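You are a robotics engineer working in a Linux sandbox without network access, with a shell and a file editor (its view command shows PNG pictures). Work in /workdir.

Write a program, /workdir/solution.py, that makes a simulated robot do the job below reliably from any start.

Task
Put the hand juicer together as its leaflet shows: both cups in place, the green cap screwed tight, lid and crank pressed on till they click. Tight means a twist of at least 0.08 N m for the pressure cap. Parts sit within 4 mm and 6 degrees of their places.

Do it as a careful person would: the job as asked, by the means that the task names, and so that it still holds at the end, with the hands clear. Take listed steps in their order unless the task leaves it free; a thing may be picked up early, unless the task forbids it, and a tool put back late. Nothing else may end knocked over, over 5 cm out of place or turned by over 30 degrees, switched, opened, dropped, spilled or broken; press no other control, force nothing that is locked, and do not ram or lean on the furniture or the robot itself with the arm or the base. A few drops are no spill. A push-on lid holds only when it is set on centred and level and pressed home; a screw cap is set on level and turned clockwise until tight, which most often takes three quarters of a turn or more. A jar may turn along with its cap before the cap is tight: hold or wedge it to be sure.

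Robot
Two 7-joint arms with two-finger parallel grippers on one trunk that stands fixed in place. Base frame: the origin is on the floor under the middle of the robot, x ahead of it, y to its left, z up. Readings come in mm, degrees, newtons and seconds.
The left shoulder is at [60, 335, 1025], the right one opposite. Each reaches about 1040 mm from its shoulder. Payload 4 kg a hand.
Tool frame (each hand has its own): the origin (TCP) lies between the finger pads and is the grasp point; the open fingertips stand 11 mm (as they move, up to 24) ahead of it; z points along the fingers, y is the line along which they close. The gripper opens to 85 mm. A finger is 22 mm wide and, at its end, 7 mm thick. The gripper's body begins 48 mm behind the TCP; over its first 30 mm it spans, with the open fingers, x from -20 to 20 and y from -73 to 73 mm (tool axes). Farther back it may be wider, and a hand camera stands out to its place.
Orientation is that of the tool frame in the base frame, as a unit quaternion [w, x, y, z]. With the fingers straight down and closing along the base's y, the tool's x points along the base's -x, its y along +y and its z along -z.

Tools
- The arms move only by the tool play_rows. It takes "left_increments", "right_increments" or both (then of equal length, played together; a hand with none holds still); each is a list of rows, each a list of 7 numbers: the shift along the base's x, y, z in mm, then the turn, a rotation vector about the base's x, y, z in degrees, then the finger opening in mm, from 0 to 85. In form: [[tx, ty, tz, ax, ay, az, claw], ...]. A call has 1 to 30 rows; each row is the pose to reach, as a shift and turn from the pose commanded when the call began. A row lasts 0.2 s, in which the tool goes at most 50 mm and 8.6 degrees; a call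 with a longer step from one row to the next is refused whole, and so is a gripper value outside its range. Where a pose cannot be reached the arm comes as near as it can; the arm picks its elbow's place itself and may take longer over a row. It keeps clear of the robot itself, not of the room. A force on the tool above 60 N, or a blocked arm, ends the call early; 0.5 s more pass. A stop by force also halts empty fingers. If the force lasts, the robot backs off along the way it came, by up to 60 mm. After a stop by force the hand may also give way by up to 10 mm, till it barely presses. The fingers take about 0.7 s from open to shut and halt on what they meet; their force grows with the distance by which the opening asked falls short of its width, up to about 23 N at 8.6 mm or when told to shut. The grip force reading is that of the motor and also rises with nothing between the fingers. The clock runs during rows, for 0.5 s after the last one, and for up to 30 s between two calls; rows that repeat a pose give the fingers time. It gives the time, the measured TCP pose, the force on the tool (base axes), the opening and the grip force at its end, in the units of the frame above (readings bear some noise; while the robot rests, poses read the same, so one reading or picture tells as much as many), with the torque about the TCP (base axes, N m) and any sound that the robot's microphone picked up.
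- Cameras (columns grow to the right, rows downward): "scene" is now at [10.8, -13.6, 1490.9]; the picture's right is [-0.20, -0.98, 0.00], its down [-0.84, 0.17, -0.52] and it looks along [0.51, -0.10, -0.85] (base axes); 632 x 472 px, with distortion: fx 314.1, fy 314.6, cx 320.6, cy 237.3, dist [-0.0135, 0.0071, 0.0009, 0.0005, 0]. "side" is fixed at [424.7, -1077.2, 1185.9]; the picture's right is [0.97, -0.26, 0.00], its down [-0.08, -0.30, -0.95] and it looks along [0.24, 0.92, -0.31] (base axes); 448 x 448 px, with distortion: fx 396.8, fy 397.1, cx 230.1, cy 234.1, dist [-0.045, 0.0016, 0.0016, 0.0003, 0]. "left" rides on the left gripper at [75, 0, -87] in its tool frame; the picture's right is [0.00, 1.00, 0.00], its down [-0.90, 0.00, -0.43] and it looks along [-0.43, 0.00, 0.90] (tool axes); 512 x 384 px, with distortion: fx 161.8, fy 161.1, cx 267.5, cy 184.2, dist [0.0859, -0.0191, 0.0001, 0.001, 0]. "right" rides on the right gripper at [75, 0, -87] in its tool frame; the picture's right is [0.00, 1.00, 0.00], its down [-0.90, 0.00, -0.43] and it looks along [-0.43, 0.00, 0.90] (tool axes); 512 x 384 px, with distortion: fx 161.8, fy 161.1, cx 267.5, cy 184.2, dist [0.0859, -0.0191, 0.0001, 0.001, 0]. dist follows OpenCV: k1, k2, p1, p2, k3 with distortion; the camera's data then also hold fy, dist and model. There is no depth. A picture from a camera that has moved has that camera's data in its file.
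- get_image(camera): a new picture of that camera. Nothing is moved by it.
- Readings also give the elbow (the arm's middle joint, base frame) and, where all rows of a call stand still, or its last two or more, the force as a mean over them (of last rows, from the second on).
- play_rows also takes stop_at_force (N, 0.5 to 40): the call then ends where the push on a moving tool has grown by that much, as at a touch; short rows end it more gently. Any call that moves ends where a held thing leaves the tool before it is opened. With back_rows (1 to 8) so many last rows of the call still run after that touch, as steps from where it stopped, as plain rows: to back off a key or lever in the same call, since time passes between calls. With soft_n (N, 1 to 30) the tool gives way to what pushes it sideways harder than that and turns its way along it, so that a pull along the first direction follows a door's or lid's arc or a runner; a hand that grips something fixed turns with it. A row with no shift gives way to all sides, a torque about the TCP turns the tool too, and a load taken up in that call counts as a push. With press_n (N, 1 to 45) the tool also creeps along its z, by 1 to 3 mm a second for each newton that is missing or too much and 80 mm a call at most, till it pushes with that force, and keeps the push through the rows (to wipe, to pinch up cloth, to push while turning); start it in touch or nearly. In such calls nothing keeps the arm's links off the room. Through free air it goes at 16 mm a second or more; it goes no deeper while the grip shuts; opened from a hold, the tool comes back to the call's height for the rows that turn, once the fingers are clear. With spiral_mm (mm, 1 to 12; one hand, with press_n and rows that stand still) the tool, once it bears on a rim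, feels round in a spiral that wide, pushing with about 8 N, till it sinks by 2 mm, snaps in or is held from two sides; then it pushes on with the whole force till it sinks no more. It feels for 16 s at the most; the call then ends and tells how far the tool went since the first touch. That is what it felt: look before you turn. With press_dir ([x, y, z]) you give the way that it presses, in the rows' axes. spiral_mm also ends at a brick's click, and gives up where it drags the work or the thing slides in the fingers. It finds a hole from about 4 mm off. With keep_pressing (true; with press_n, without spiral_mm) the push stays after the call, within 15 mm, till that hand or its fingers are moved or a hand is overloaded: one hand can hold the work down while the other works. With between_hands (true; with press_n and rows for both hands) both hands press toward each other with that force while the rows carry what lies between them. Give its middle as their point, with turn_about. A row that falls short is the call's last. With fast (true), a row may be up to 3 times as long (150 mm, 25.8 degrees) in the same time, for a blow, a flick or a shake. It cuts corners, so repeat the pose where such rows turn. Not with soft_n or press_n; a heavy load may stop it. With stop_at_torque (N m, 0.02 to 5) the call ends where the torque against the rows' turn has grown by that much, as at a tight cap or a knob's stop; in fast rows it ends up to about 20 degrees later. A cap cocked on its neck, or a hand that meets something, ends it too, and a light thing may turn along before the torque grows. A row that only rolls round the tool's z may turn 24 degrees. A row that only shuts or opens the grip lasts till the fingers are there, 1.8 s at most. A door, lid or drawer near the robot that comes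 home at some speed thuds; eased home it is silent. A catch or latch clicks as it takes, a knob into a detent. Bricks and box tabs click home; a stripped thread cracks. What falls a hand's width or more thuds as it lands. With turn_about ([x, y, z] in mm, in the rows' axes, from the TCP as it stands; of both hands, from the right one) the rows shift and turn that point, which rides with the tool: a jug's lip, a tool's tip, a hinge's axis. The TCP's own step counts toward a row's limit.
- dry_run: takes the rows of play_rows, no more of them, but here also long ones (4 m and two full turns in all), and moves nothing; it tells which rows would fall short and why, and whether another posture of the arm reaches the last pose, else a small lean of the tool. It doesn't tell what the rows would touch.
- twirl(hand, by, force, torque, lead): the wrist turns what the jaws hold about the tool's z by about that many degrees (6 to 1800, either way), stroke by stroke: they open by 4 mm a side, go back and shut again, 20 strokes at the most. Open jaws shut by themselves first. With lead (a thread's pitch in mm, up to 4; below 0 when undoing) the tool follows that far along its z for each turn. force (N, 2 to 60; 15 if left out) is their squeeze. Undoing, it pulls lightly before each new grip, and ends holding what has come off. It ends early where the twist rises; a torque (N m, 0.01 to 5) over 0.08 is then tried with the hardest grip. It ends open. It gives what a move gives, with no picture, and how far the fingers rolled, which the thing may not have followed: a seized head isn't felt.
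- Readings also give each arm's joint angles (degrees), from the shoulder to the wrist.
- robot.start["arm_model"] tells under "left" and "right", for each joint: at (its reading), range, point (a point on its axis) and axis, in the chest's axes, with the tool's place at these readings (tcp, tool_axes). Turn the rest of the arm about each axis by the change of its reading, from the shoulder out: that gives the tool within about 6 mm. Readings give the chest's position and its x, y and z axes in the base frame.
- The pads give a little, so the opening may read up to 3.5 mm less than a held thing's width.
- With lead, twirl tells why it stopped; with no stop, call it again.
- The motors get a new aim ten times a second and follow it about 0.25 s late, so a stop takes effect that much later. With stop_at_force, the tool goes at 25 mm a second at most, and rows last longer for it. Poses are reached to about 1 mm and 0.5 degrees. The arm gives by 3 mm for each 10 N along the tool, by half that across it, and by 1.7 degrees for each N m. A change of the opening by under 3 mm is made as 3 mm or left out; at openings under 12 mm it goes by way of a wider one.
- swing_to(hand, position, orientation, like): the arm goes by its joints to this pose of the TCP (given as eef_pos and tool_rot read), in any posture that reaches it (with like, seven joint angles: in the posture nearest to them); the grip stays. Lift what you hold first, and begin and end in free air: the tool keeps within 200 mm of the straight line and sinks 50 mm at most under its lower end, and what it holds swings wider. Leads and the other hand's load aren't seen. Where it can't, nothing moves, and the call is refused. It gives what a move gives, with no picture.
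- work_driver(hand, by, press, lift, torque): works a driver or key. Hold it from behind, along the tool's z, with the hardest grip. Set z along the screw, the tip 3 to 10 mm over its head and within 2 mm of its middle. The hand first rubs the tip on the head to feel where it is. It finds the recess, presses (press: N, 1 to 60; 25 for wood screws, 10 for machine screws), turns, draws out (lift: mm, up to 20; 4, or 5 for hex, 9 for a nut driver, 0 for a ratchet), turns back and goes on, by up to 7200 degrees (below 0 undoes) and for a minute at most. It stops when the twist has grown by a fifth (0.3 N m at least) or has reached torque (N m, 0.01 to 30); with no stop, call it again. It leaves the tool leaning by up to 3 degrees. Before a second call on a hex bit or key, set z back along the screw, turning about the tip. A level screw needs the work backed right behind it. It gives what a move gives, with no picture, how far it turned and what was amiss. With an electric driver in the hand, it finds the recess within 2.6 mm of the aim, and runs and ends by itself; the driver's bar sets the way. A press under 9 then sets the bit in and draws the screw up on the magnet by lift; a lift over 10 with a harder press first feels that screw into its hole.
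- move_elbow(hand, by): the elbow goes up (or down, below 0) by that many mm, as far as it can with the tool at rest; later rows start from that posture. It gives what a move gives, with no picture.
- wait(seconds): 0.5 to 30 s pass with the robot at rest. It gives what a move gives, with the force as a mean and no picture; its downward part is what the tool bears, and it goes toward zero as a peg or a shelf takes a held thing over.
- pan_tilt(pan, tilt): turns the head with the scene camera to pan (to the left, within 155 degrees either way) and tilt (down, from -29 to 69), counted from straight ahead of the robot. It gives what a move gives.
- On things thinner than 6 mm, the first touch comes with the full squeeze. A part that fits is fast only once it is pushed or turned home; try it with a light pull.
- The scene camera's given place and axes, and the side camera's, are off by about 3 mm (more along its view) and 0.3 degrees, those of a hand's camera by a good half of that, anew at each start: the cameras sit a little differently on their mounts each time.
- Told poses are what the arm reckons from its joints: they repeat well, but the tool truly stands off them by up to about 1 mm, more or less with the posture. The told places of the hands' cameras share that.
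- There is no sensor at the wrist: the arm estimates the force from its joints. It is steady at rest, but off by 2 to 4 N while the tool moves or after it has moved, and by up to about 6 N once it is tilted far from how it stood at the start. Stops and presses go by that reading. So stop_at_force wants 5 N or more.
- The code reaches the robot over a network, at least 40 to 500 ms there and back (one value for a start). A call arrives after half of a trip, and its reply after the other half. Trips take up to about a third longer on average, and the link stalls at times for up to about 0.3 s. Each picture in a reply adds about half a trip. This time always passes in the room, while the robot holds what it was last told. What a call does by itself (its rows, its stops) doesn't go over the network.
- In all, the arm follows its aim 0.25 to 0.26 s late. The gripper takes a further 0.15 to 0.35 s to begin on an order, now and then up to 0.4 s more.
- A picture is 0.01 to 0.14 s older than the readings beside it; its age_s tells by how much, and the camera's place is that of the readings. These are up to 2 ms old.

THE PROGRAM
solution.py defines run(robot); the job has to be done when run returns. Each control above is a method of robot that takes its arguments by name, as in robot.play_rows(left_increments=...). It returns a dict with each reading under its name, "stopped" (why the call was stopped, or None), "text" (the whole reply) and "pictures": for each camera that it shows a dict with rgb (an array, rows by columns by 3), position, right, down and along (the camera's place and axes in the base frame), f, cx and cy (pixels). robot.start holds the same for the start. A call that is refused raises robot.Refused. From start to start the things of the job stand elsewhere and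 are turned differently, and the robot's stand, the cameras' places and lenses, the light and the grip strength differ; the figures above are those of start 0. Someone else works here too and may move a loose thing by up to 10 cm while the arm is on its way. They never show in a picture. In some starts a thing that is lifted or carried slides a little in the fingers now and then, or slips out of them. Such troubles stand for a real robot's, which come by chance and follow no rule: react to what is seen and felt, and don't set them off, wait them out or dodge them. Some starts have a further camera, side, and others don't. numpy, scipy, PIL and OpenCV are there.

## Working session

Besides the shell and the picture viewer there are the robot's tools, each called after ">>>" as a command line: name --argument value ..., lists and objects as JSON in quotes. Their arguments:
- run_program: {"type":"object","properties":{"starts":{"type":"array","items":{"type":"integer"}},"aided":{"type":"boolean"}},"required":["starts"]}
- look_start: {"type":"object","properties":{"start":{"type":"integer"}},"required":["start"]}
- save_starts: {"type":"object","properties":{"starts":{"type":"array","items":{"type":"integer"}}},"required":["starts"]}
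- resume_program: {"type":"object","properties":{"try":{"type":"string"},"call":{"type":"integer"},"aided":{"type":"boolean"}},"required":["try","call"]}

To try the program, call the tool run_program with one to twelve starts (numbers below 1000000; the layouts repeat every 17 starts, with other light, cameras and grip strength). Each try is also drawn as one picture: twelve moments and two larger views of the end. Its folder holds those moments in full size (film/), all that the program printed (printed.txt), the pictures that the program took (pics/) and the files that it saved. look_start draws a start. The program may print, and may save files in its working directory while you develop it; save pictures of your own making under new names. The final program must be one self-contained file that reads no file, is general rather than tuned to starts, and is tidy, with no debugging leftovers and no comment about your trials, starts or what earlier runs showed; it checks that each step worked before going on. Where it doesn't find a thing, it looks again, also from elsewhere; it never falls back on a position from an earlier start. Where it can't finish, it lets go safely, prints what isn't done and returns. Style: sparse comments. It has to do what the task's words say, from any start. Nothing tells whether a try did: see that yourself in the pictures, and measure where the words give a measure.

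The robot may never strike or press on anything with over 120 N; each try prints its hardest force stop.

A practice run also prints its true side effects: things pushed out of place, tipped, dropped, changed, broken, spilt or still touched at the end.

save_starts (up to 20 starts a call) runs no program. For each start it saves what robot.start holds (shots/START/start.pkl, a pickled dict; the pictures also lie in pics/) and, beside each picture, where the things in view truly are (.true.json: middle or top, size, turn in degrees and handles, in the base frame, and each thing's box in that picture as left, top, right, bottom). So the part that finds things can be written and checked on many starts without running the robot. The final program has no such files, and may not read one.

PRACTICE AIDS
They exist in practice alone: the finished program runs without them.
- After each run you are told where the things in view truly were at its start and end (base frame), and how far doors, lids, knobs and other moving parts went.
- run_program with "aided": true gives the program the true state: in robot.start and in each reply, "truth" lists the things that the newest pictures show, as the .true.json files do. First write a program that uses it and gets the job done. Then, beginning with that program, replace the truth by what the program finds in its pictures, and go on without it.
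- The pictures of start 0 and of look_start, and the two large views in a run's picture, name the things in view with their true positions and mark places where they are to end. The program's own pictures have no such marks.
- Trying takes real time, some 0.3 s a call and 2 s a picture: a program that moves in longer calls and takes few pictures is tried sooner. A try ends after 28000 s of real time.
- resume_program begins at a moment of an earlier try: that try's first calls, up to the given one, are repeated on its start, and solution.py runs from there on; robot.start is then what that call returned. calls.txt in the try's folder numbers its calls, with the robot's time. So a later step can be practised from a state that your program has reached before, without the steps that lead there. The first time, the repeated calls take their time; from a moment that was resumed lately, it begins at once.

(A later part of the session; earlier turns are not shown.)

View /workdir/runs/045_start258/film.png

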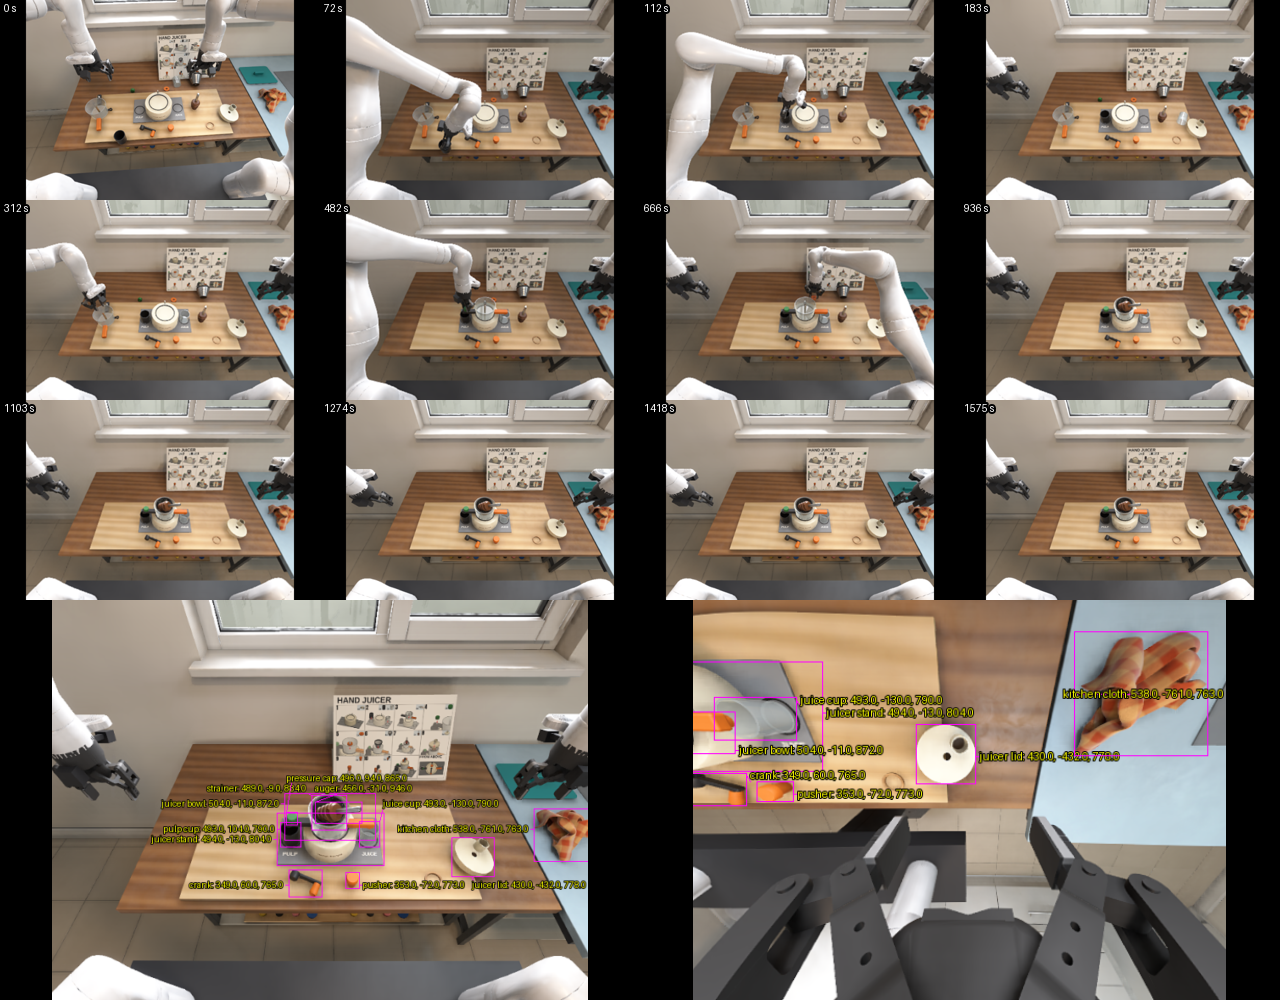

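```bash
cd /workdir/dev; cat e_find.py; sed -n 296,312p g_job.py
```

```text
# ---------------------------------------------------------------- finding things

LOOSE, CELL = (8, 8, 6, 12, 12, 12), 4.0
SURE, LIKELY = 0.33, 0.2
UNLIKE = {"green": ("grey", "pale", "black", "orange", None), "orange": ("grey", "pale", "black", "steel", None),
          "brown": ("grey", "pale"), "black": ("pale",), "steel": ("pale",)}


def tilt_of(T):
    return angle(T[:3, 2], UP)


def floor_plan(height):
    return np.mgrid[150:1200:CELL, -780:780:CELL, height:height + 0.5][..., 0].transpose(1, 2, 0)


def mosaic(views, grid, layers):
    """For the places of a grid, the weighted sums of the values and of the masks that layers gives for each view."""
    found, seen = np.zeros((2,) + grid.shape[:2])
    for view in views:
        (values, mask), uv = layers(view), view.project(grid)
        weight = np.minimum(1, (2 * view.focal[0] / norm(grid - view.eye)) ** 2) * unit(view.eye - grid)[..., 2] ** 2
        found += sample(values * mask, uv) * weight
        seen += sample(mask, uv) * weight
    return found, seen


class World:
    """Where each thing is believed to be."""

    def __init__(self):
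        self.poses, self.table, self.upset = {}, None, set()

    def others(self, *without):
        return [(SHAPES[n], T) for n, T in self.poses.items() if n not in without]

    def middle(self, name):
        return apply(self.poses[name], SHAPES[name].middle)

    def ground(self, points, margin=0.0):
        def over(name):
            local = np.abs(apply(inv(self.poses[name]), points)[..., :2])
            return (local < SHAPES[name].solids[0].half[:2] + margin).all(-1)

        return np.where(over("stand"), BOARD_Z + DECK, np.where(over("board"), BOARD_Z, TABLE_Z))

    def brink(self, points):
        """From 1 at the table's edge to 0 well inside: how easily a thing that tumbles there ends on the floor."""
        inside = TABLE.solids[0].half - np.abs(apply(inv(self.table), points))
        return np.exp(-np.maximum(inside[..., :2].min(-1), 0) / 75)

    def level_at(self, points, name):
        """The height at which that part would rest, be it on the stand's drum or on what stands there."""
        middle, height = self.poses["stand"][:2, 3], self.ground(points)
        height = np.where(norm(points[..., :2] - middle) < 76, BOARD_Z + DRUM, height)
        for other, radius, top in (("bowl", 52, 5), ("seal", 20, 9), ("strainer", 40, 4), ("lid", 59, 26)):
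            if other != name and other in self.poses and norm(self.poses[other][:2, 3] - middle) < 10:
                height = np.where(norm(points[..., :2] - middle) < radius, self.poses[other][2, 3] + top, height)
        return height

    def rested(self, name, T):
        hull = apply(T, SHAPES[name].hull)
        return shift(z=self.level_at(hull.mean(0), name) - hull[:, 2].min()) @ T

    def find_fixture(self, name, view, xs, ys, yaws, z, lean=0.0):
        shape, others = SHAPES[name], self.others(name, "board")
        tries = [scan(shape, shift(x, y, z) @ rz(yaw) @ ry(lean), [view], (), 60, 6, False)
                 for x in xs for y in ys for yaw in yaws]
        poses = [fit(shape, T, [view], (20, 20, 0, 0, 0, 6), others, (5, 4, 3, 2, 1.5))
                 for _, T in sorted(tries, key=lambda t: -t[0])[:8]]
        score, T = max(((support(shape, T, [view], others)[0], T) for T in poses), key=lambda t: t[0])
        if score > 0.3:
            self.poses[name] = T
        return score > 0.3

    def find_stand(self, view):
        return self.find_fixture("stand", view, range(380, 800, 110), range(-330, 340, 110), range(-180, 0, 9), BOARD_Z)

    def refitted(self, name, views, radius=18, swing=4):
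        """The pose of a level thing near where it was."""
        shape, others, T = SHAPES[name], self.others(name, "board"), self.poses[name]
        tries = [scan(shape, nudged(T, np.r_[0, 0, 0, 0, 0, a]), views, others, radius, 2, False) for a in np.linspace(-swing, swing, 9)]
        return fit(shape, max(tries, key=lambda t: t[0])[1], views, (3, 3, 0, 0, 0, swing / 4), others, (3, 2, 1.5, 1.2))

    def find_surroundings(self, views):
        """From an overview whose first picture is the head's: the cameras' mounts, the stand, the leaflet, the board."""
        head, stand = views[0], SHAPES["stand"]
        first = self.poses["stand"]
        calibrate(views[1:], stand, first, np.zeros(6), 0.0)
        self.poses["stand"] = self.refitted("stand", views[1:])
        head.mount[:3, 3] += (self.poses["stand"] - first)[:3, 3] @ head.pose[:3, :3]
        T = calibrate(views, stand, self.poses["stand"], (3, 3, 0.5, 0, 0, 1), 0.1)
        pin = Shape(stand.solids[3], gap=2)
        self.poses["stand"] = max((T, T @ rz(180)), key=lambda T: support(pin, T, views)[0])
        if self.find_fixture("leaflet", head, range(700, 1000, 110), range(-550, 560, 110), range(-20, 21, 4), TABLE_Z, LEAFLET_LEAN):
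            self.poses["leaflet"] = self.refitted("leaflet", views)
        self.poses["board"] = self.find_slab(SHAPES["board"], views, lambda v: v.tones[..., 1], range(-110, -70))
        self.poses["board"] = self.refitted("board", views, 8)
        self.poses["ring"] = self.poses["board"] @ shift(*RING)
        for view in views:
            view.balance(self.poses["board"])
        self.table = self.find_slab(TABLE, views, lambda v: np.clip(v.tones[..., 0] - v.tones[..., 2], -0.3, 0.3), range(-96, -83))

    def find_slab(self, shape, views, measure, yaws):
        """The pose near the stand in which the measure drops most across the slab's outline."""
        grid = floor_plan(TABLE_Z + shape.middle[2])
        found, seen = mosaic(views, grid, lambda v: (measure(v), v.free))
        offsets, tries = np.mgrid[-110:111, -165:166, 0:1][..., 0].transpose(1, 2, 0) * CELL, []
        known = np.minimum(seen * 3, 1)
        for yaw in yaws:
            edge = (np.abs(apply(rz(-yaw), offsets)) - shape.solids[0].half)[..., :2].max(-1)
            inside, outside = (cv2.filter2D(found / (seen + 1e-6) * known, -1, 1.0 * band) / (cv2.filter2D(known, -1, 1.0 * band) + 1e-6)
                               for band in (np.abs(edge + 7) < 7, np.abs(edge - 7) < 7))
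            contrast = np.where(norm(grid - self.poses["stand"][:3, 3]) < 300, inside - outside, -np.inf)
            tries.append((contrast.max(), shift(*grid.reshape(-1, 3)[contrast.argmax(), :2], TABLE_Z) @ rz(yaw)))
        return max(tries, key=lambda t: t[0])[1]

    def odd_colour(self, view, name):
        """How much more of the part's colour the pixels have than board or table, and which of them count."""
        colour = LOOKS[name].colour
        table, board, taken = np.zeros((3,) + view.free.shape, np.uint8)
        view.paint(table, apply(self.table, TABLE.skin))
        view.paint(board, apply(self.poses["board"], SHAPES["board"].skin))
        for other, T in self.others(name, "board"):
            for solid, corners in zip(other.solids, other.corners):
                if other is SHAPES["leaflet"] or solid.colour not in UNLIKE.get(colour, ()):
                    view.paint(taken, apply(T, filled(corners) if len(corners) == 8 else corners))
        mask = view.free * table * (1 - cv2.dilate(taken, np.ones((5, 5), np.uint8)))
        like = view.like(colour)
        usual = [np.median(like[part]) if part.any() else 0 for part in (mask * board > 0, mask * (1 - board) > 0)]
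        return like - np.where(board, *usual).astype(np.float32), mask

    def haunts(self, name):
        """A grid of places for the part, and which of them count: those near the board, or all if it may have tumbled."""
        grid = floor_plan(0)
        grid[..., 2] = self.level_at(grid, name) + 0.8 * self.anchor(name)[2]
        beyond = np.abs(apply(inv(self.poses["board"]), grid)) - SHAPES["board"].solids[0].half
        return grid, (beyond[..., :2] < 130).all(-1) | (name in self.upset)

    def spots(self, name, views):
        """Places where the part's colour stands out all round and no known thing accounts for it, the best first."""
        radius, (grid, possible) = LOOKS[name].radius, self.haunts(name)
        found, seen = mosaic(views, grid, lambda v: self.odd_colour(v, name))
        found, seen = (cv2.GaussianBlur(x, (0, 0), 0.5 * radius / CELL) for x in (found, seen))
        level, reach = found / (seen + 0.2), (1.6 * radius + 10) / CELL
        around = [np.roll(level, np.round(reach * vec(np.cos(a), np.sin(a))).astype(int), (0, 1)) for a in np.arange(8) * np.pi / 4]
        peaks = level - np.maximum(np.sort(around, 0)[-3], 0)
        peaks[(peaks < cv2.dilate(peaks, np.ones((11, 11), np.uint8))) | ~possible] = 0
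        order = np.argsort(-peaks.ravel())[:10]
        return [grid.reshape(-1, 3)[i] for i in order if peaks.ravel()[i] > max(0.01, 0.15 * peaks.max())]

    def anchor(self, name):
        shape = SHAPES[name]
        return shape.skin[shape.colours == LOOKS[name].colour].mean(0)

    def tilts(self, name):
        return [tilt for tilt in LOOKS[name].tilts if tilt < 180 or name in self.upset]

    def rests(self, name, spot, tilt):
        shape, anchor = SHAPES[name], self.anchor(name)
        count = int(np.clip(shape.radius * 0.6, 12, 72)) if tilt % 180 or shape.keyed else 1
        turns = [rz(yaw) @ ry(tilt) for yaw in np.arange(count) * 360 / count]
        return [self.rested(name, frame(spot - apply(T, anchor)) @ T) for T in turns]

    def tipped(self, name, T):
        """The pose T tipped over the board's edge, if it is near one."""
        shape, board = SHAPES[name], self.poses["board"]
        middle = apply(inv(board) @ T, shape.middle)
        for k, half in enumerate((410, 165)):
            if abs(abs(middle[k]) - half) < 0.8 * shape.radius:
                outward = board[:3, k] * np.sign(middle[k])
                for tilt in (12, 25):
                    P = nudged(T, np.r_[0, 0, 0, np.cross(UP, outward) * tilt], shape.middle)
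                    yield shift(z=TABLE_Z + 2 - apply(P, shape.hull)[:, 2].min()) @ P

    def crowded(self, name, T):
        """Whether the pose T reaches into another thing, or into or behind the leaflet."""
        skin = apply(T, SHAPES[name].skin[::3])
        if "leaflet" in self.poses:
            p = apply(inv(self.poses["leaflet"]), skin)
            if ((p[:, 0] > 4) & (np.abs(p[:, 1]) < 210)).mean() > 0.05:
                return True
        return any((shape.distance(apply(inv(P), skin)) < -4).mean() > 0.1 for shape, P in self.others(name)
                   if norm(apply(P, shape.middle) - skin[0]) < shape.radius + 2 * SHAPES[name].radius)

    def score(self, name, T, views):
        shape, others = SHAPES[name], self.others(name)
        return support(shape, T, views, others)[0] * np.sqrt(colouring(shape, T, views, others))

    def settle(self, name, T, views, reaches=(5, 4, 3, 2, 1.5, 1.2)):
        """Fits a loose part's pose; one that is nearly upright on the board or table is made exactly so."""
        shape, others = SHAPES[name], self.others(name)
        T = fit(shape, T, views, LOOSE[:5] + (12 * shape.keyed,), others, reaches, T[:3, :3])
        level = self.rested(name, frame(T[:3, 3]) @ rz(heading(T[:3, 0])))
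        if tilt_of(T) < 12 and abs(level[2, 3] - T[2, 3]) < 5:
            level = shift(*(apply(T, shape.middle) - apply(level, shape.middle))[:2]) @ level
            level = fit(shape, level, views, (4, 4, 0.3, 0, 0, 4 * shape.keyed), others, reaches[-3:])
            if support(shape, level, views, others)[0] > 0.92 * support(shape, T, views, others)[0]:
                return level
        return T if shape.keyed else frame(T[:3, 3]) @ rz(heading(T[:3, 2])) @ ry(tilt_of(T))

    @staticmethod
    def nearest(views, spot, others):
        return sorted((v for v in views if v.shows(spot, others)), key=lambda v: norm(v.eye - spot) / v.focal[0])[:5]

    def search_at(self, name, spot, views):
        """Poses for a loose part near the spot, each with its score."""
        shape, others = SHAPES[name], self.others(name)
        near = self.nearest(views, spot, others)
        tries = [[scan(shape, T, near[:4], others, 21, 3) for T in self.rests(name, spot, tilt)] for tilt in self.tilts(name) if near]
        best, found = max([s for group in tries for s, _ in group], default=0), []
        for group in tries:
            for s, T in sorted(group, key=lambda t: -t[0])[:3]:
                if s > max(0.5 * best, 0.02):
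                    starts = [self.rested(name, T)] + [scan(shape, P, near[:4], others, 12, 3)[1] for P in self.tipped(name, T)]
                    found += [self.settle(name, P, near) for P in starts]
        return [(self.score(name, T, near), T) for T in found if not self.crowded(name, T)]

    def best(self, name, found, views):
        """The best of the scored poses, or one that looks much like it: a lid turned round, a cup end for end."""
        score, T = max(found, key=lambda t: t[0], default=(0.0, None))
        if score:
            near, twins = self.nearest(views, T[:3, 3] + 30 * UP, self.others(name)) or views, []
            if name == "lid":
                twins = sorted((T @ rz(a) for a in range(0, 360, 8)), key=lambda P: -self.score(name, P, near))[:2]
            elif name.endswith("cup") and tilt_of(T) > 60:
                twins = [T @ shift(z=SHAPES[name].hull[:, 2].max()) @ rx(180)]
            for P in (self.settle(name, P, near) for P in twins):
                score, T = max((score, T), (self.score(name, P, near), P), key=lambda t: t[0])
        return score, T

    def orient_cap(self, views):
        """Turns the cap's pose end for end if its hole shows at the wrong end; returns whether an end was seen."""
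        T, votes = self.poses["cap"], []
        flipped = T @ shift(z=18) @ rx(180)
        disc = np.array([apply(rz(a), (r, 0, 0)) for r in (1.5, 4, 8.5, 10.5) for a in range(0, 360, 30)])
        slope = disc + UP
        for view, (end, sign) in itertools.product(views, ((T, 1), (flipped, -1))):
            facing = end[:3, 2] @ unit(end[:3, 3] - view.eye)
            if facing > 0.45 and all(view.shows(p, self.others("cap")) for p in apply(end, disc[36::3])):
                tone = sample(view.tones[..., 1], view.project(apply(end, disc)))
                odd = tone[:24] - slope[:24] @ np.linalg.lstsq(slope[24:], tone[24:], rcond=None)[0]
                votes.append(facing * sign * np.sign(np.sqrt(np.mean(odd ** 2)) - 0.16))
        note("ends", "cap", votes=votes)
        if sum(votes) < 0:
            self.poses["cap"] = self.settle("cap", flipped, views, (2, 1.5, 1.2))
        return bool(votes)

    def search(self, name, views, spots=()):
        """The best pose for a loose part where its colour shows or at the given spots, with its score."""
        found = []
        for spot in self.spots(name, views) + list(spots):
            found += self.search_at(name, spot, views)
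            if any(score > 0.48 for score, _ in found):
                break
        return self.best(name, found, views)

    def hunt(self, name, views, spots=()):
        """Like search; where the colour does not lead to the part, its outline is tried all over the table."""
        shape, others, (grid, possible) = SHAPES[name], self.others(name), self.haunts(name)
        places = grid[::10, ::10][(possible & (self.brink(grid) < 1))[::10, ::10]]
        best = self.search(name, views, spots)
        for tilt in self.tilts(name):
            if best[0] < SURE:
                sights = ((spot, self.nearest(views, spot, others)[:3]) for spot in places)
                matches = [max(scan(shape, T, near, others, 21, 3)[0] for T in self.rests(name, spot, tilt)) if near else 0 for spot, near in sights]
                found = [hit for spot in places[np.argsort(matches)[-12:]] for hit in self.search_at(name, spot, views)]
                best = max(best, self.best(name, found, views), key=lambda t: t[0])
        return best

    def find_again(self, name, views):
        """The best pose near the believed one or, if that is a poor match, anywhere in the pictures."""
        T = self.settle(name, self.poses[name], views)
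        found = [(self.score(name, T, views), T)] + self.search_at(name, apply(self.poses[name], self.anchor(name)), views)
        near = self.best(name, found, views)
        return near if near[0] > SURE else max(near, self.search(name, views), key=lambda t: t[0])

    def follow(self, names, views):
        """Finds again those of these parts that are no longer seen where they were."""
        for name in names:
            share, length = support(SHAPES[name], self.poses[name], views, self.others(name))
            if length > 100 and share < 0.2:
                score, T = self.find_again(name, views)
                note("follow", name, share=share, score=score, by=0 if T is None else apart(T, self.poses[name])[0])
                if score > SURE:
                    self.poses[name] = T

    def anchored(self, name, point, views):
        """Refits a level thing about a point of it, and gives the views shifted so that each agrees with the result."""
        def fitted(seen_in, freedom):
            return fit(shape, self.poses[name], seen_in, freedom, self.others(name), (3, 2, 1.5, 1.2),
                       pivot=apply(inv(self.poses[name]), point), focus=70)

        shape = SHAPES[name]
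        self.poses[name] = fitted(views, (1.5, 1.5, 0.15, 0, 0, 0.5 * (shape.keyed and name != "stand")))
        return [v.shifted((self.poses[name] - fitted([v], (0.7, 0.7, 0.7, 0, 0, 0)))[:3, 3]) for v in views]
        views = self.anchored(name, views)
        seat, others = self.seat_of(name), world.others(name)
        starts = [self.swung(name, a) for a in (0, -3, 3, -6, 6)] if name in SWINGS else [seat]
        fits = [fit(shape, P, views, (3, 3, 2, 2, 2, 3 * shape.keyed), others) for P in starts + [world.poses[name]]]
        share, T = max(((support(shape, P, views, others)[0], P) for P in fits), key=lambda t: t[0])
        off, pivot = inv(seat) @ T, SWINGS[name].pivot if name in SWINGS else 0 * UP
        yaw = heading(off[:3, 0]) * shape.keyed
        slack = SEATS[name].slack + (name in self.done)
        good = (share > 0.15 and norm((apply(off, pivot) - pivot)[:2]) < slack and abs(off[2, 3]) < 3.5
                and tilt_of(off) < 4.5 + 4.5 * (name == "crank") and abs(yaw) < 9)
        if good or name not in self.done:
            self.carry(name, seat @ shift(*off[:2, 3]) @ rz(yaw) if good else T)
        note("seated" if good else "NOT SEATED", name, share=share, off=off[:3, 3], tilt=tilt_of(off), yaw=yaw)
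        return good

    # Handling
```

```bash
cd /workdir/dev; cat f_plan.py; cat b_parts.py
```

```text
# ---------------------------------------------------------------- planning

# Where a part is gripped: the axis and height, the width there, how far the fingertips reach past, a wall's radius,
# the angles that the fingers may make with the part's axis, and a price for holds that are less sure.
LEANS = (0, 8, 12, 16, 20, 24, 35, 45, 55, 62, 70, 90, 110, 125, 135, 145, 160, 180)
Hold = namedtuple("Hold", "at height width depth radius leans price", defaults=[0.0, LEANS, 0.0])
AXIS = (0, 0)
CUP_HOLDS = [Hold(AXIS, 48, 56.5, 12), Hold(AXIS, 34, 55, 8, price=0.5), Hold(AXIS, 59, 4, 6, 26.7, (35, 45, 55), 12)]
HOLDS = {
    "pulp cup": CUP_HOLDS,
    "juice cup": CUP_HOLDS,
    "bowl": [Hold(AXIS, 62, 10, 12), Hold(AXIS, 64, 4, 9, 55.5, price=0.5)],
    "cap": [Hold(AXIS, 11, 29, 4), Hold(AXIS, 14, 29, 2.5, price=0.5)],
    "seal": [Hold(AXIS, 6.5, 39, 4.5)],
    "strainer": [Hold(AXIS, 67, 4.5, 4, 43.5), Hold(AXIS, -6, 47.7, 9, leans=LEANS[9:], price=0.5),
                 Hold(AXIS, 80.5, 4.5, 8, 43.5, (62, 66, 68), 1)],
    "auger": [Hold(AXIS, 122, 13.8, 12), Hold(AXIS, 85, 13.8, 4, price=0.5)],
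    "lid": [Hold((0, CHUTE_Y), 45, 32.5, 9)],
    "pusher": [Hold(AXIS, 34, 33.6, 4)],
    "crank": [Hold(AXIS, 13, 26, 8), Hold((0, KNOB_Y), 33, 22.5, 7, price=0.5)],
}
DEAREST = 40.0
Grasp = namedtuple("Grasp", "hold lean kind point tool")
Plan = namedtuple("Plan", "cost arm grasp opening goal")


def grasp_by(name, index, azimuth, lean, flip):
    hold = HOLDS[name][index]
    point = shift(*hold.at, hold.height) @ rz(azimuth) @ shift(y=hold.radius)
    tool = point @ DOWN @ rz(flip) @ ry(lean) @ shift(z=hold.depth - tip_of(hold.width))
    return Grasp(hold, lean, (index, lean, flip), point[:3, 3], tool)


@functools.lru_cache(None)
def grasps(name):
    return [grasp_by(name, i, azimuth, sign * lean, flip) for i, hold in enumerate(HOLDS[name]) for azimuth in range(0, 360, 15)
            for lean in hold.leans for sign in (1, -1)[:1 + (0 < lean < 180)] for flip in (0, 180)[:1 + (hold.radius > 0)]]


def seating_price(grasp):
    return abs(grasp.lean) / 10 if grasp.kind[0] == 0 and abs(grasp.lean) <= 24 else np.inf


def backed(T, distance):
    return T @ shift(z=-distance)


def overdraft(margin):
    """The price of going below a margin, which is done by 3 mm at most and only for want of another way."""
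    return 0.0 if margin >= 0 else 5 - 6 * margin if margin > -3 else np.inf


def shortfall(gap, least, ample):
    return 3 * np.clip((ample - gap) / (ample - least), 0, 1) ** 2 + overdraft(gap - least)


def slant(tools):
    tilt = angle(tools[..., :3, 2], -UP)
    return np.where(tilt < 73, (np.maximum(tilt - 45, 0) / 13) ** 2, np.inf)


def distrust(arm, tools, failed):
    """The price of tool poses for being like those at which this arm has failed."""
    return sum(3.0 * ((norm(tools[..., :3, 3] - T[:3, 3]) < 25) & (angle(tools[..., :3, 0], T[:3, 0]) < 40))
               for tried, T in failed if tried is arm)


def touching(point, R, opening):
    """The tool's pose, turned by R, in which the lowest part of its fingertips is at the point."""
    tips = apply(R, [(x, s * (opening / 2 + y), tip_of(opening)) for x in (-10, 10) for y in (0, 7) for s in (-1, 1)])
    return frame(point - tips[tips[:, 2] < tips[:, 2].min() + 0.3].mean(0)) @ R


class Planner:
    """Chooses grasps, places, viewpoints and routes among the things of the world, less the one being handled."""

    def __init__(self, rig, world, name=None):
        self.rig, self.world, self.name = rig, world, name
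        self.cloud = np.vstack([apply(T, shape.cloud) for shape, T in world.others(name, "board")])

    def floor_gap(self, points):
        return (points[:, 2] - self.world.ground(points, 4)).min()

    def hand_over_floor(self, T, opening):
        pieces = hand_pieces(opening)
        return min(self.floor_gap(apply(T, np.vstack(pieces[:2]))), self.floor_gap(apply(T, np.vstack(pieces[2:]))) - 4)

    def load_gap(self, P, cloud):
        shape = SHAPES[self.name]
        near = apply(inv(P), cloud[norm(cloud - apply(P, shape.middle)) < shape.radius + 25])
        return shape.distance(near).min(initial=30)

    def room(self, arm, T, opening, load=None):
        """The least gap round a hand at T, and round the part that it holds at the pose load in its own frame."""
        cloud = np.vstack([self.cloud, apply(arm.other.pose, hand_cloud())])
        gaps = [hand_gaps(T, opening, cloud).min(), self.hand_over_floor(T, opening), (arm.distance(T) - 152) / 2]
        if load is not None:
            gaps += [self.load_gap(T @ load, cloud), self.floor_gap(apply(T @ load, SHAPES[self.name].hull))]
        return min(gaps)

    def foot(self, arm, T, opening, load):
        """Where the way up from T turns vertical: at T, or farther back along the fingers if that is clearer."""
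        def clearance(back):
            poses = [backed(T, d) for d in range(25, back + 1, 25)]
            poses += [arm.raised(backed(T, back), backed(T, back)[2, 3] + z) for z in (25, 50, 80, 120)]
            folded = max(330 - arm.posture(backed(T, back))[0], 0)
            return min([10] + [self.room(arm, P, opening, load) for P in poses]) - back / 50 - folded / 10

        return backed(T, max((0, 50, 100), key=clearance))

    def route(self, arm, B, opening, load=None):
        """Poses that lead up, across and down to B, as low as is safe. The fingers take the opening after the way up."""
        A, end = self.foot(arm, arm.pose, arm.read("opening"), load), self.foot(arm, B, opening, load)
        best = 0.0, None
        for rise in range(0, 400, 25):
            top = min(A[2, 3], end[2, 3]) + rise
            a, b = arm.raised(A, top), arm.raised(end, top)
            across, gap = arm.sweep(a, b), self.room(arm, a, max(opening, arm.read("opening")), load)
            if rise and arm.posture(np.array(across))[1].max() > 113 and best[0] > 5:
                break
            for T in across[::2] + across[1::2]:
                gap = min(gap, self.room(arm, T, opening, load))
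                if gap <= best[0]:
                    break
            else:
                up, down = ([E] + [arm.raised(E, z) for z in np.arange(E[2, 3] + 30, top, 30)] for E in (A, end))
                best = gap + 1, (up + [a], across, down[::-1] + [B])
                if gap > 18:
                    break
        if best[0] < 5:
            raise Trouble("there is no clear way for the %s hand" % arm.side)
        return best[1]

    def inland(self, arm, load, goal):
        """Where the held part should begin to rise and turn for the tool pose goal: not at the table's edge."""
        A, opening, here = arm.pose, arm.read("opening"), self.world.middle(self.name)
        if self.world.brink(here) < 0.2 or here[2] > BOARD_Z + 150:
            return A
        steps, least = np.mgrid[0:301:30, -300:301:30, 0:1].reshape(3, -1).T, min(9, self.room(arm, A, opening, load) - 2)
        crowding = np.exp(-cKDTree(self.cloud[:, :2]).query((here + steps)[:, :2])[0] / 50)
        costs = 1000 * self.world.brink(here + steps) + 300 * crowding + norm(steps) + norm((goal[:3, 3] - A[:3, 3] - steps)[:, :2])
        for step in itertools.takewhile(np.any, steps[np.argsort(costs)]):
            B = frame(step) @ A
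            above = [arm.raised(B, z) for z in np.arange(B[2, 3] + 20, max(goal[2, 3], B[2, 3] + 30), 40)]
            if (arm.strain(np.array(above + [B])).max() < 4 and all(self.room(arm, T, opening, load) > 22 for T in above)
                    and all(self.room(arm, T, opening, load) > least for T in paced(A, [B], 15))):
                return B
        return A

    def viewpoints(self, arms, target, size, distance, slopes, earlier=(), avoid=None):
        """Arms and tool poses for a good look at the target from a new side, the best first."""
        upward = np.clip(30 - np.degrees(np.arctan(size / distance)), 0, 14)
        sights = np.array([frame(target) @ rz(a) @ ry(180 - s) @ shift(z=-distance) for a in range(0, 360, 30) for s in slopes])
        aims = np.array([rz(roll) @ inv(frame(LENS) @ ry(-upward) @ rx(side)) for roll in range(0, 360, 30) for side in (-25, 0, 25)])
        ways, poses = sights[:, :3, 2], sights[:, None] @ aims
        probes = target + 0.5 * min(size, 30) * vec((1, 0, 1), (-1, 0, 1), (0, 1, 1), (0, -1, 1))
        others = [(shape, T) for shape, T in self.world.others("board") if norm(apply(T, shape.middle) - target) > 1]
        sight = 2.5 * np.maximum(ways[:, 0], 0) + [4 * covered(probes, S[:3, 3], others).mean() for S in sights]
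        for eye in earlier:
            sight += np.maximum(60 - angle(ways, target - eye), 0) / 8
        costs = np.array([sight[:, None] + arm.strain(poses) + angle(poses[..., :3, 2], -UP) / 30
                          + norm(poses[..., :3, 3] - arm.pose[:3, 3]) / 400
                          + np.abs(arm.posture(poses)[2] - arm.posture(arm.pose)[2]) / 150 for arm in arms])
        for index in np.argsort(costs, None)[:min(400, np.isfinite(costs).sum())]:
            k, i, j = np.unravel_index(index, costs.shape)
            arm, T = arms[k], poses[i, j]
            line = target - ways[i] * np.arange(25, distance, 8)[:, None]
            if (arm.sign * (T - arm.other.pose)[1, 3] > -30 and hand_gaps(arm.other.pose, arm.other.read("opening"), line).min() > 8
                    and self.room(arm, T, 85) > 20 and (avoid is None or hand_gaps(T, 85, avoid).min() > 20)):
                yield arm, T

    def at_part(self, P, grasp):
        """The tool's pose for this grasp of the part at P, lifted as need be to keep the fingers off the floor."""
        T = P @ grasp.tool
        return shift(z=max(0, 1.5 - self.hand_over_floor(T, grasp.hold.width))) @ T

    def pick_cost(self, arm, P, grasp, limit):
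        """What it costs to take the part at P this way, if less than the limit, and the opening to come with."""
        T, width = self.at_part(P, grasp), grasp.hold.width
        touch, own = apply(inv(T) @ P, grasp.point), apply(P, SHAPES[self.name].cloud)
        closed = hand_gaps(T, width, own, 5)
        margins = tip_of(width) - touch[2] - 2, 7 - abs(touch[0]), closed[:2].min() + 2.5, closed[2:].min() - 0.3
        base = sum(map(overdraft, margins)) + norm(T[:3, 3] - (P @ grasp.tool)[:3, 3]) / 4
        way_in = [T, backed(T, 22), backed(T, 45)] + [arm.raised(backed(T, 45), T[2, 3] + z) for z in (75, 120)]
        best = np.inf, None
        for spare, price in ((22, 0), (12, 1)):
            opening, cost = min(width + spare, 85), base + price
            if cost < limit:
                cost += shortfall(min(hand_gaps(Q, opening, own, 5).min() for Q in way_in[:3]), 2, 4.5)
                cost += shortfall(self.hand_over_floor(T, opening), 0.8, 1.2) + 0.3 * arm.strain(way_in[2])
            for Q in way_in:
                if cost < limit:
                    cost += shortfall(hand_gaps(Q, opening, self.cloud, 12).min(), 2.5, 10) / 2
            if cost < limit:
                best = limit, _ = cost, opening
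        return best

    def taking(self, P, usable, onward=(0, 0)):
        """The arms and grasps for the part at P, the least awkward first; onward is each arm's price for what follows."""
        tools = P @ np.array([g.tool for g in usable])
        options = [(cost, arm, g) for arm, more in zip(self.rig.arms, onward)
                   for cost, g in zip(arm.strain(tools) + slant(tools) + more, usable) if cost < np.inf]
        return sorted(options, key=lambda o: o[0]) or [(np.inf, None, None)]

    def taking_cost(self, P, usable, onward=(0, 0)):
        best = DEAREST
        for cost, arm, grasp in self.taking(P, usable, onward):
            if cost >= best or best < 1:
                break
            best = min(best, cost + self.pick_cost(arm, P, grasp, best - cost)[0])
        return best

    def put_cost(self, arm, P, grasp, entry):
        T, width = self.at_part(P, grasp), grasp.hold.width
        cost = 2 * shortfall(-norm(T[:3, 3] - (P @ grasp.tool)[:3, 3]), -5.5 if self.name == "seal" else -3.5, 0) + slant(T)
        cost += arm.strain(shift(z=entry) @ T) + 0.3 * arm.strain(backed(T, 45))
        for Q, spare in ((T, 10), (T, 0), (backed(T, 22), 10), (backed(T, 45), 10), (shift(z=entry / 2) @ T, 0), (shift(z=entry) @ T, 0)):
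            if cost < np.inf:
                cost += shortfall(hand_gaps(Q, width + spare, self.cloud, 12).min(), 1.2, 8) / 3
        return cost

    def plan(self, goals, prices, entry, price_of, failed=(), sequel=lambda i: 0):
        """The cheapest way to bring the part to one of the goal poses, by a grasp for which price_of is finite.

        sequel gives the further price of a goal, which takes long to reckon.
        """
        P, goals, options = self.world.poses[self.name], np.array(goals), []
        usable = [g for g in grasps(self.name) if price_of(g) < np.inf]
        tools = P @ np.array([g.tool for g in usable])
        for arm in self.rig.arms:
            costs = arm.strain(tools) + slant(tools) + distrust(arm, tools, failed)
            options += [(c + price_of(g), arm, g) for c, g in zip(costs, usable) if c < np.inf]
        best, put = Plan(DEAREST, None, None, None, None), {}
        for cost, arm, grasp in sorted(options, key=lambda o: o[0]):
            strains = arm.strain(goals @ grasp.tool) + prices
            if cost + (strains + slant(goals @ grasp.tool)).min() >= best.cost:
                continue
            more, opening = self.pick_cost(arm, P, grasp, best.cost - cost - strains.min())
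            for i in np.argsort(strains)[:60]:
                total = cost + more + strains[i]
                if total >= best.cost:
                    break
                key = arm, grasp.kind, (goals[i] @ grasp.tool).round(1).tobytes()
                if key not in put:
                    put[key] = self.put_cost(arm, goals[i], grasp, entry)
                total += put[key]
                if total < best.cost and total + sequel(i) < best.cost:
                    best = Plan(total + sequel(i), arm, grasp, opening, goals[i])
        return best if best.arm else None

    def free_places(self, R):
        """Poses on open parts of the board for the part turned by R and then to any heading, with their prices."""
        shape, stand = SHAPES[self.name], self.world.poses["stand"][:3, 3]
        size = norm((apply(R, shape.hull - shape.middle))[:, :2]).max()
        grid = np.mgrid[-390:391:20, -140:141:20, 12:13].reshape(3, -1).T
        grid = apply(self.world.poses["board"], grid[(np.abs(grid[:, :2]) + size < (405, 160)).all(1)])
        gaps = cKDTree(self.cloud[:, :2]).query(grid[:, :2])[0] - size
        prices = (np.maximum(70 - gaps, 0) / 25 + np.abs(grid[:, 0] - 470) / 200 + np.abs(grid[:, 1] - stand[1]) / 300
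                  + norm(grid - self.world.middle(self.name)) / 400 + 4 * self.world.brink(grid))
        chosen = []
        for i in np.argsort(prices):
            if gaps[i] > 10 and len(chosen) < 10 and all(norm(grid[i] - grid[j]) > 50 for j in chosen):
                chosen.append(i)
        goals = [self.world.rested(self.name, frame(grid[i]) @ rz(a) @ R @ frame(-shape.middle)) for i in chosen for a in range(0, 360, 30)]
        return goals, np.repeat(prices[chosen], 12)

    def seating_costs(self, seats, entry):
        """For each arm and each grasp that may seat the part: by how much that is dearer than by the best."""
        def cost(arm, grasp):
            strains = arm.strain(np.array(seats) @ grasp.tool)
            return strains.min() + seating_price(grasp) + self.put_cost(arm, seats[strains.argmin()], grasp, entry)

        costs = np.array([[cost(arm, g) for g in grasps(self.name) if seating_price(g) < np.inf] for arm in self.rig.arms])
        return costs - min(costs.min(), DEAREST)

    def relay(self, tilt, price, failed, onward):
        """A plan that sets the part on the board with this tilt, where it is easy to take for the next step."""
        @functools.lru_cache(None)
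        def sequel(k):
            return self.taking_cost(places[k], usable, onward) - least[k]

        usable = [g for g in grasps(self.name) if g.kind[0] == 0 and (35 <= abs(g.lean) <= 45 if tilt else seating_price(g) < np.inf)]
        places, prices = self.free_places(ry(tilt))
        least = [self.taking(P, usable, onward)[0][0] for P in places]
        rolls = (0, -15, 15, -30, 30) if tilt and not SHAPES[self.name].keyed else (0,)
        goals, prices = [P @ rz(a) for P in places for a in rolls], np.repeat(prices + least + price, len(rolls))
        return goals and self.plan(goals, prices, 30, lambda g: g.hold.price, failed, lambda i: sequel(i // len(rolls)))

    def regrasp(self, failed, onward=(0, 0)):
        """A plan that stands the part upright on the board, or else lays it so that this can be done next."""
        plans = []
        for tilt, price in [(0, 0)] + [(t, 6) for t in LOOKS[self.name].tilts if 60 < abs(t) < 120]:
            if not any(plan.cost < price for plan in plans):
                plans += filter(None, [self.relay(tilt, price, failed, (0, 0) if tilt else onward)])
        return min(plans, key=lambda plan: plan.cost, default=None)

    def place_for(self, load, tilt, failed):
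        """A free place at which the held part can be set down with this tilt, if there is one."""
        goals, prices = self.free_places(ry(tilt))
        grasp, arm = load.plan.grasp, load.arm
        costs = [price + arm.strain(P @ grasp.tool) + distrust(arm, P @ grasp.tool, failed) + self.put_cost(arm, P, grasp, 30)
                 for P, price in zip(goals, prices)]
        return goals[np.argmin(costs)] if min(costs, default=np.inf) < np.inf else None

    def handiest(self, choices, opening, rise):
        """Of several (price, poses) for an empty hand that comes from rise above, the arm and poses that suit best."""
        ranked = [(price + arm.strain(np.array(poses + [shift(z=rise) @ poses[0]])).max(), arm, poses)
                  for price, poses in choices for arm in self.rig.arms]
        best = np.inf, None, None
        for cost, arm, poses in sorted(ranked, key=lambda r: r[0]):
            if cost < best[0]:
                way = poses + [shift(z=z) @ poses[0] for z in np.arange(15, rise, 15)]
                cost += shortfall(min(hand_gaps(T, opening, self.cloud, 12).min() for T in way), 1, 6)
                best = min(best, (cost, arm, poses), key=lambda r: r[0])
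        if not best[1]:
            raise Trouble("neither hand can get there")
        return best[1:]


# ---------------------------------------------------------------- the juicer

def cup(**look):
    return Shape(Round([(0, 0), (25.3, 0), (28.4, 64), (25.4, 64), (22.5, 3), (0, 3)], (1, 2, 3), (1,), **look))


DECK, DRUM, CUP_X, PIN_Y = 6.0, 80.0, 118.0, 68.1
STUD_X, CHUTE_Y, KNOB_Y = -104.0, 35.1, -68.0
RING = (286.5, -109.5, 12)  # A low wooden ring that is part of the board.

SHAPES = {
    "stand": Shape(
        Block((-155.3, -85.2, 0), (155.3, 85.2, 4), colour="grey"),
        Round([(0, DECK), (79.2, DECK), (78.9, 73.2), (76.3, DRUM), (0, DRUM)], (1, 3), (1, 2), colour="pale"),
        tube(51.2, 56, 79, 80.1, rims=(2, 3), sides=()), rod(3.9, DRUM, 102, (0, PIN_Y), rims=(2,)),
        *[tube(27.1, 31.6, 5, 6.2, (x, 0), (2, 3), ()) for x in (-CUP_X, CUP_X)], gap=5, keyed=True),
    "pulp cup": cup(colour="black"),
    "juice cup": cup(clear=True, colour="clear"),
    "bowl": Shape(
        Round([(0, 0), (49.4, 0), (58.3, 74.2), (55, 74.2), (47, 8.5), (46, 5), (0, 5)], (1, 2, 3, 4), (1,)),
        Round([(0, 5), (5, 5), (5, 76), (3, 80), (0, 80)], (), (1,)),
        Block((52, -11.6, 7.5), (127, 11.6, 22), colour="orange"),
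        Block((-126.5, -11.6, 7.5), (-52, 11.6, 22), colour="black"),
        rod(4.4, 22, 35.2, (STUD_X, 0), rims=(2,)), tube(4.4, 9.3, 6.4, 14.6, (0, PIN_Y)), keyed=True),
    "cap": Shape(Round([(6, 0), (14, 0), (14.2, 16), (13.2, 18), (0, 18), (0, 14), (6, 14)], (0, 1, 3), (1,), colour="green"), gap=2),
    "seal": Shape(tube(6.3, 20, 0, 9, colour="orange"), gap=2),
    "strainer": Shape(
        Round([(21.2, 0), (21.2, 4), (43.5, 62), (41.9, 62), (19.5, 4), (5.5, 4), (5.5, 0)], (0, 4, 5), (1,), colour="steel"),
        tube(41.9, 45.9, 62, 72, colour="black")),
    "auger": Shape(
        Round([(0, 0), (15, 0), (25, 62), (19.9, 69), (0, 69)], (1, 3), (), colour="brown"),
        Round([(0, 69), (6.9, 69), (6.9, 140), (5.2, 142), (0, 142)], (1, 3), (1,)), gap=2),
    "lid": Shape(
        Round([(7.4, 0), (50.6, 0), (50.6, 8), (59.2, 8), (59.2, 26.3), (7.4, 26.3)], (3, 4, 5), (3,), colour="pale"),
        tube(13.7, 16.3, 26.3, 54, (0, CHUTE_Y), (2, 3)), keyed=True),
    "pusher": Shape(Round([(0, 0), (11.7, 0), (11.7, 28), (16.9, 28), (16.9, 34), (15.1, 43), (0, 43)],
                          (1, 3, 5), (1, 3, 4), colour="orange"), gap=2),
    "crank": Shape(
        rod(12, 0, 21, colour="black"), Block((-7.3, -77.2, 0.6), (7.3, -11, 7.7), colour="black"),
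        Round([(0, 7.7), (8.5, 7.7), (11.5, 36), (9.2, 42), (0, 42)], (3,), (1, 2), (0, KNOB_Y), colour="orange"),
        gap=2, keyed=True),
}
SHAPES["board"] = Shape(Block((-410, -165, 0), (410, 165, 12)), gap=12)
SHAPES["ring"] = Shape(tube(17, 20, 0, 5), gap=2)
SHAPES["leaflet"] = Shape(Block((0, -210, 0), (3, 210, 297)), gap=10)
SQUEEZED = {"seal": Shape(tube(6.3, 19.1, 0, 9, colour="orange"), gap=2)}
TABLE = Shape(Block((-600, -350, -1), (600, 350, 0)), gap=20)

TABLE_Z, BOARD_Z, LEAFLET_LEAN = 740.0, 752.0, 27.0

# For each loose part: its most telling colour, that patch's radius, and the tilts in which it can rest.
Look = namedtuple("Look", "colour radius tilts")
LOOKS = {
    "bowl": Look("orange", 14, (0,)),
    "lid": Look("pale", 50, (0,)),
    "strainer": Look("steel", 35, (0, 69, 50, 180)),
    "pulp cup": Look("black", 28, (0, 87, 180)),
    "auger": Look("brown", 22, (0, 81)),
    "seal": Look("orange", 16, (0, 25)),
    "pusher": Look("orange", 15, (0, 80, 180)),
    "crank": Look("orange", 12, (0, 86, -86)),
    "cap": Look("green", 13, (0, 90, 180)),
    "juice cup": Look("clear", 28, (0, 87, 180)),
}
```

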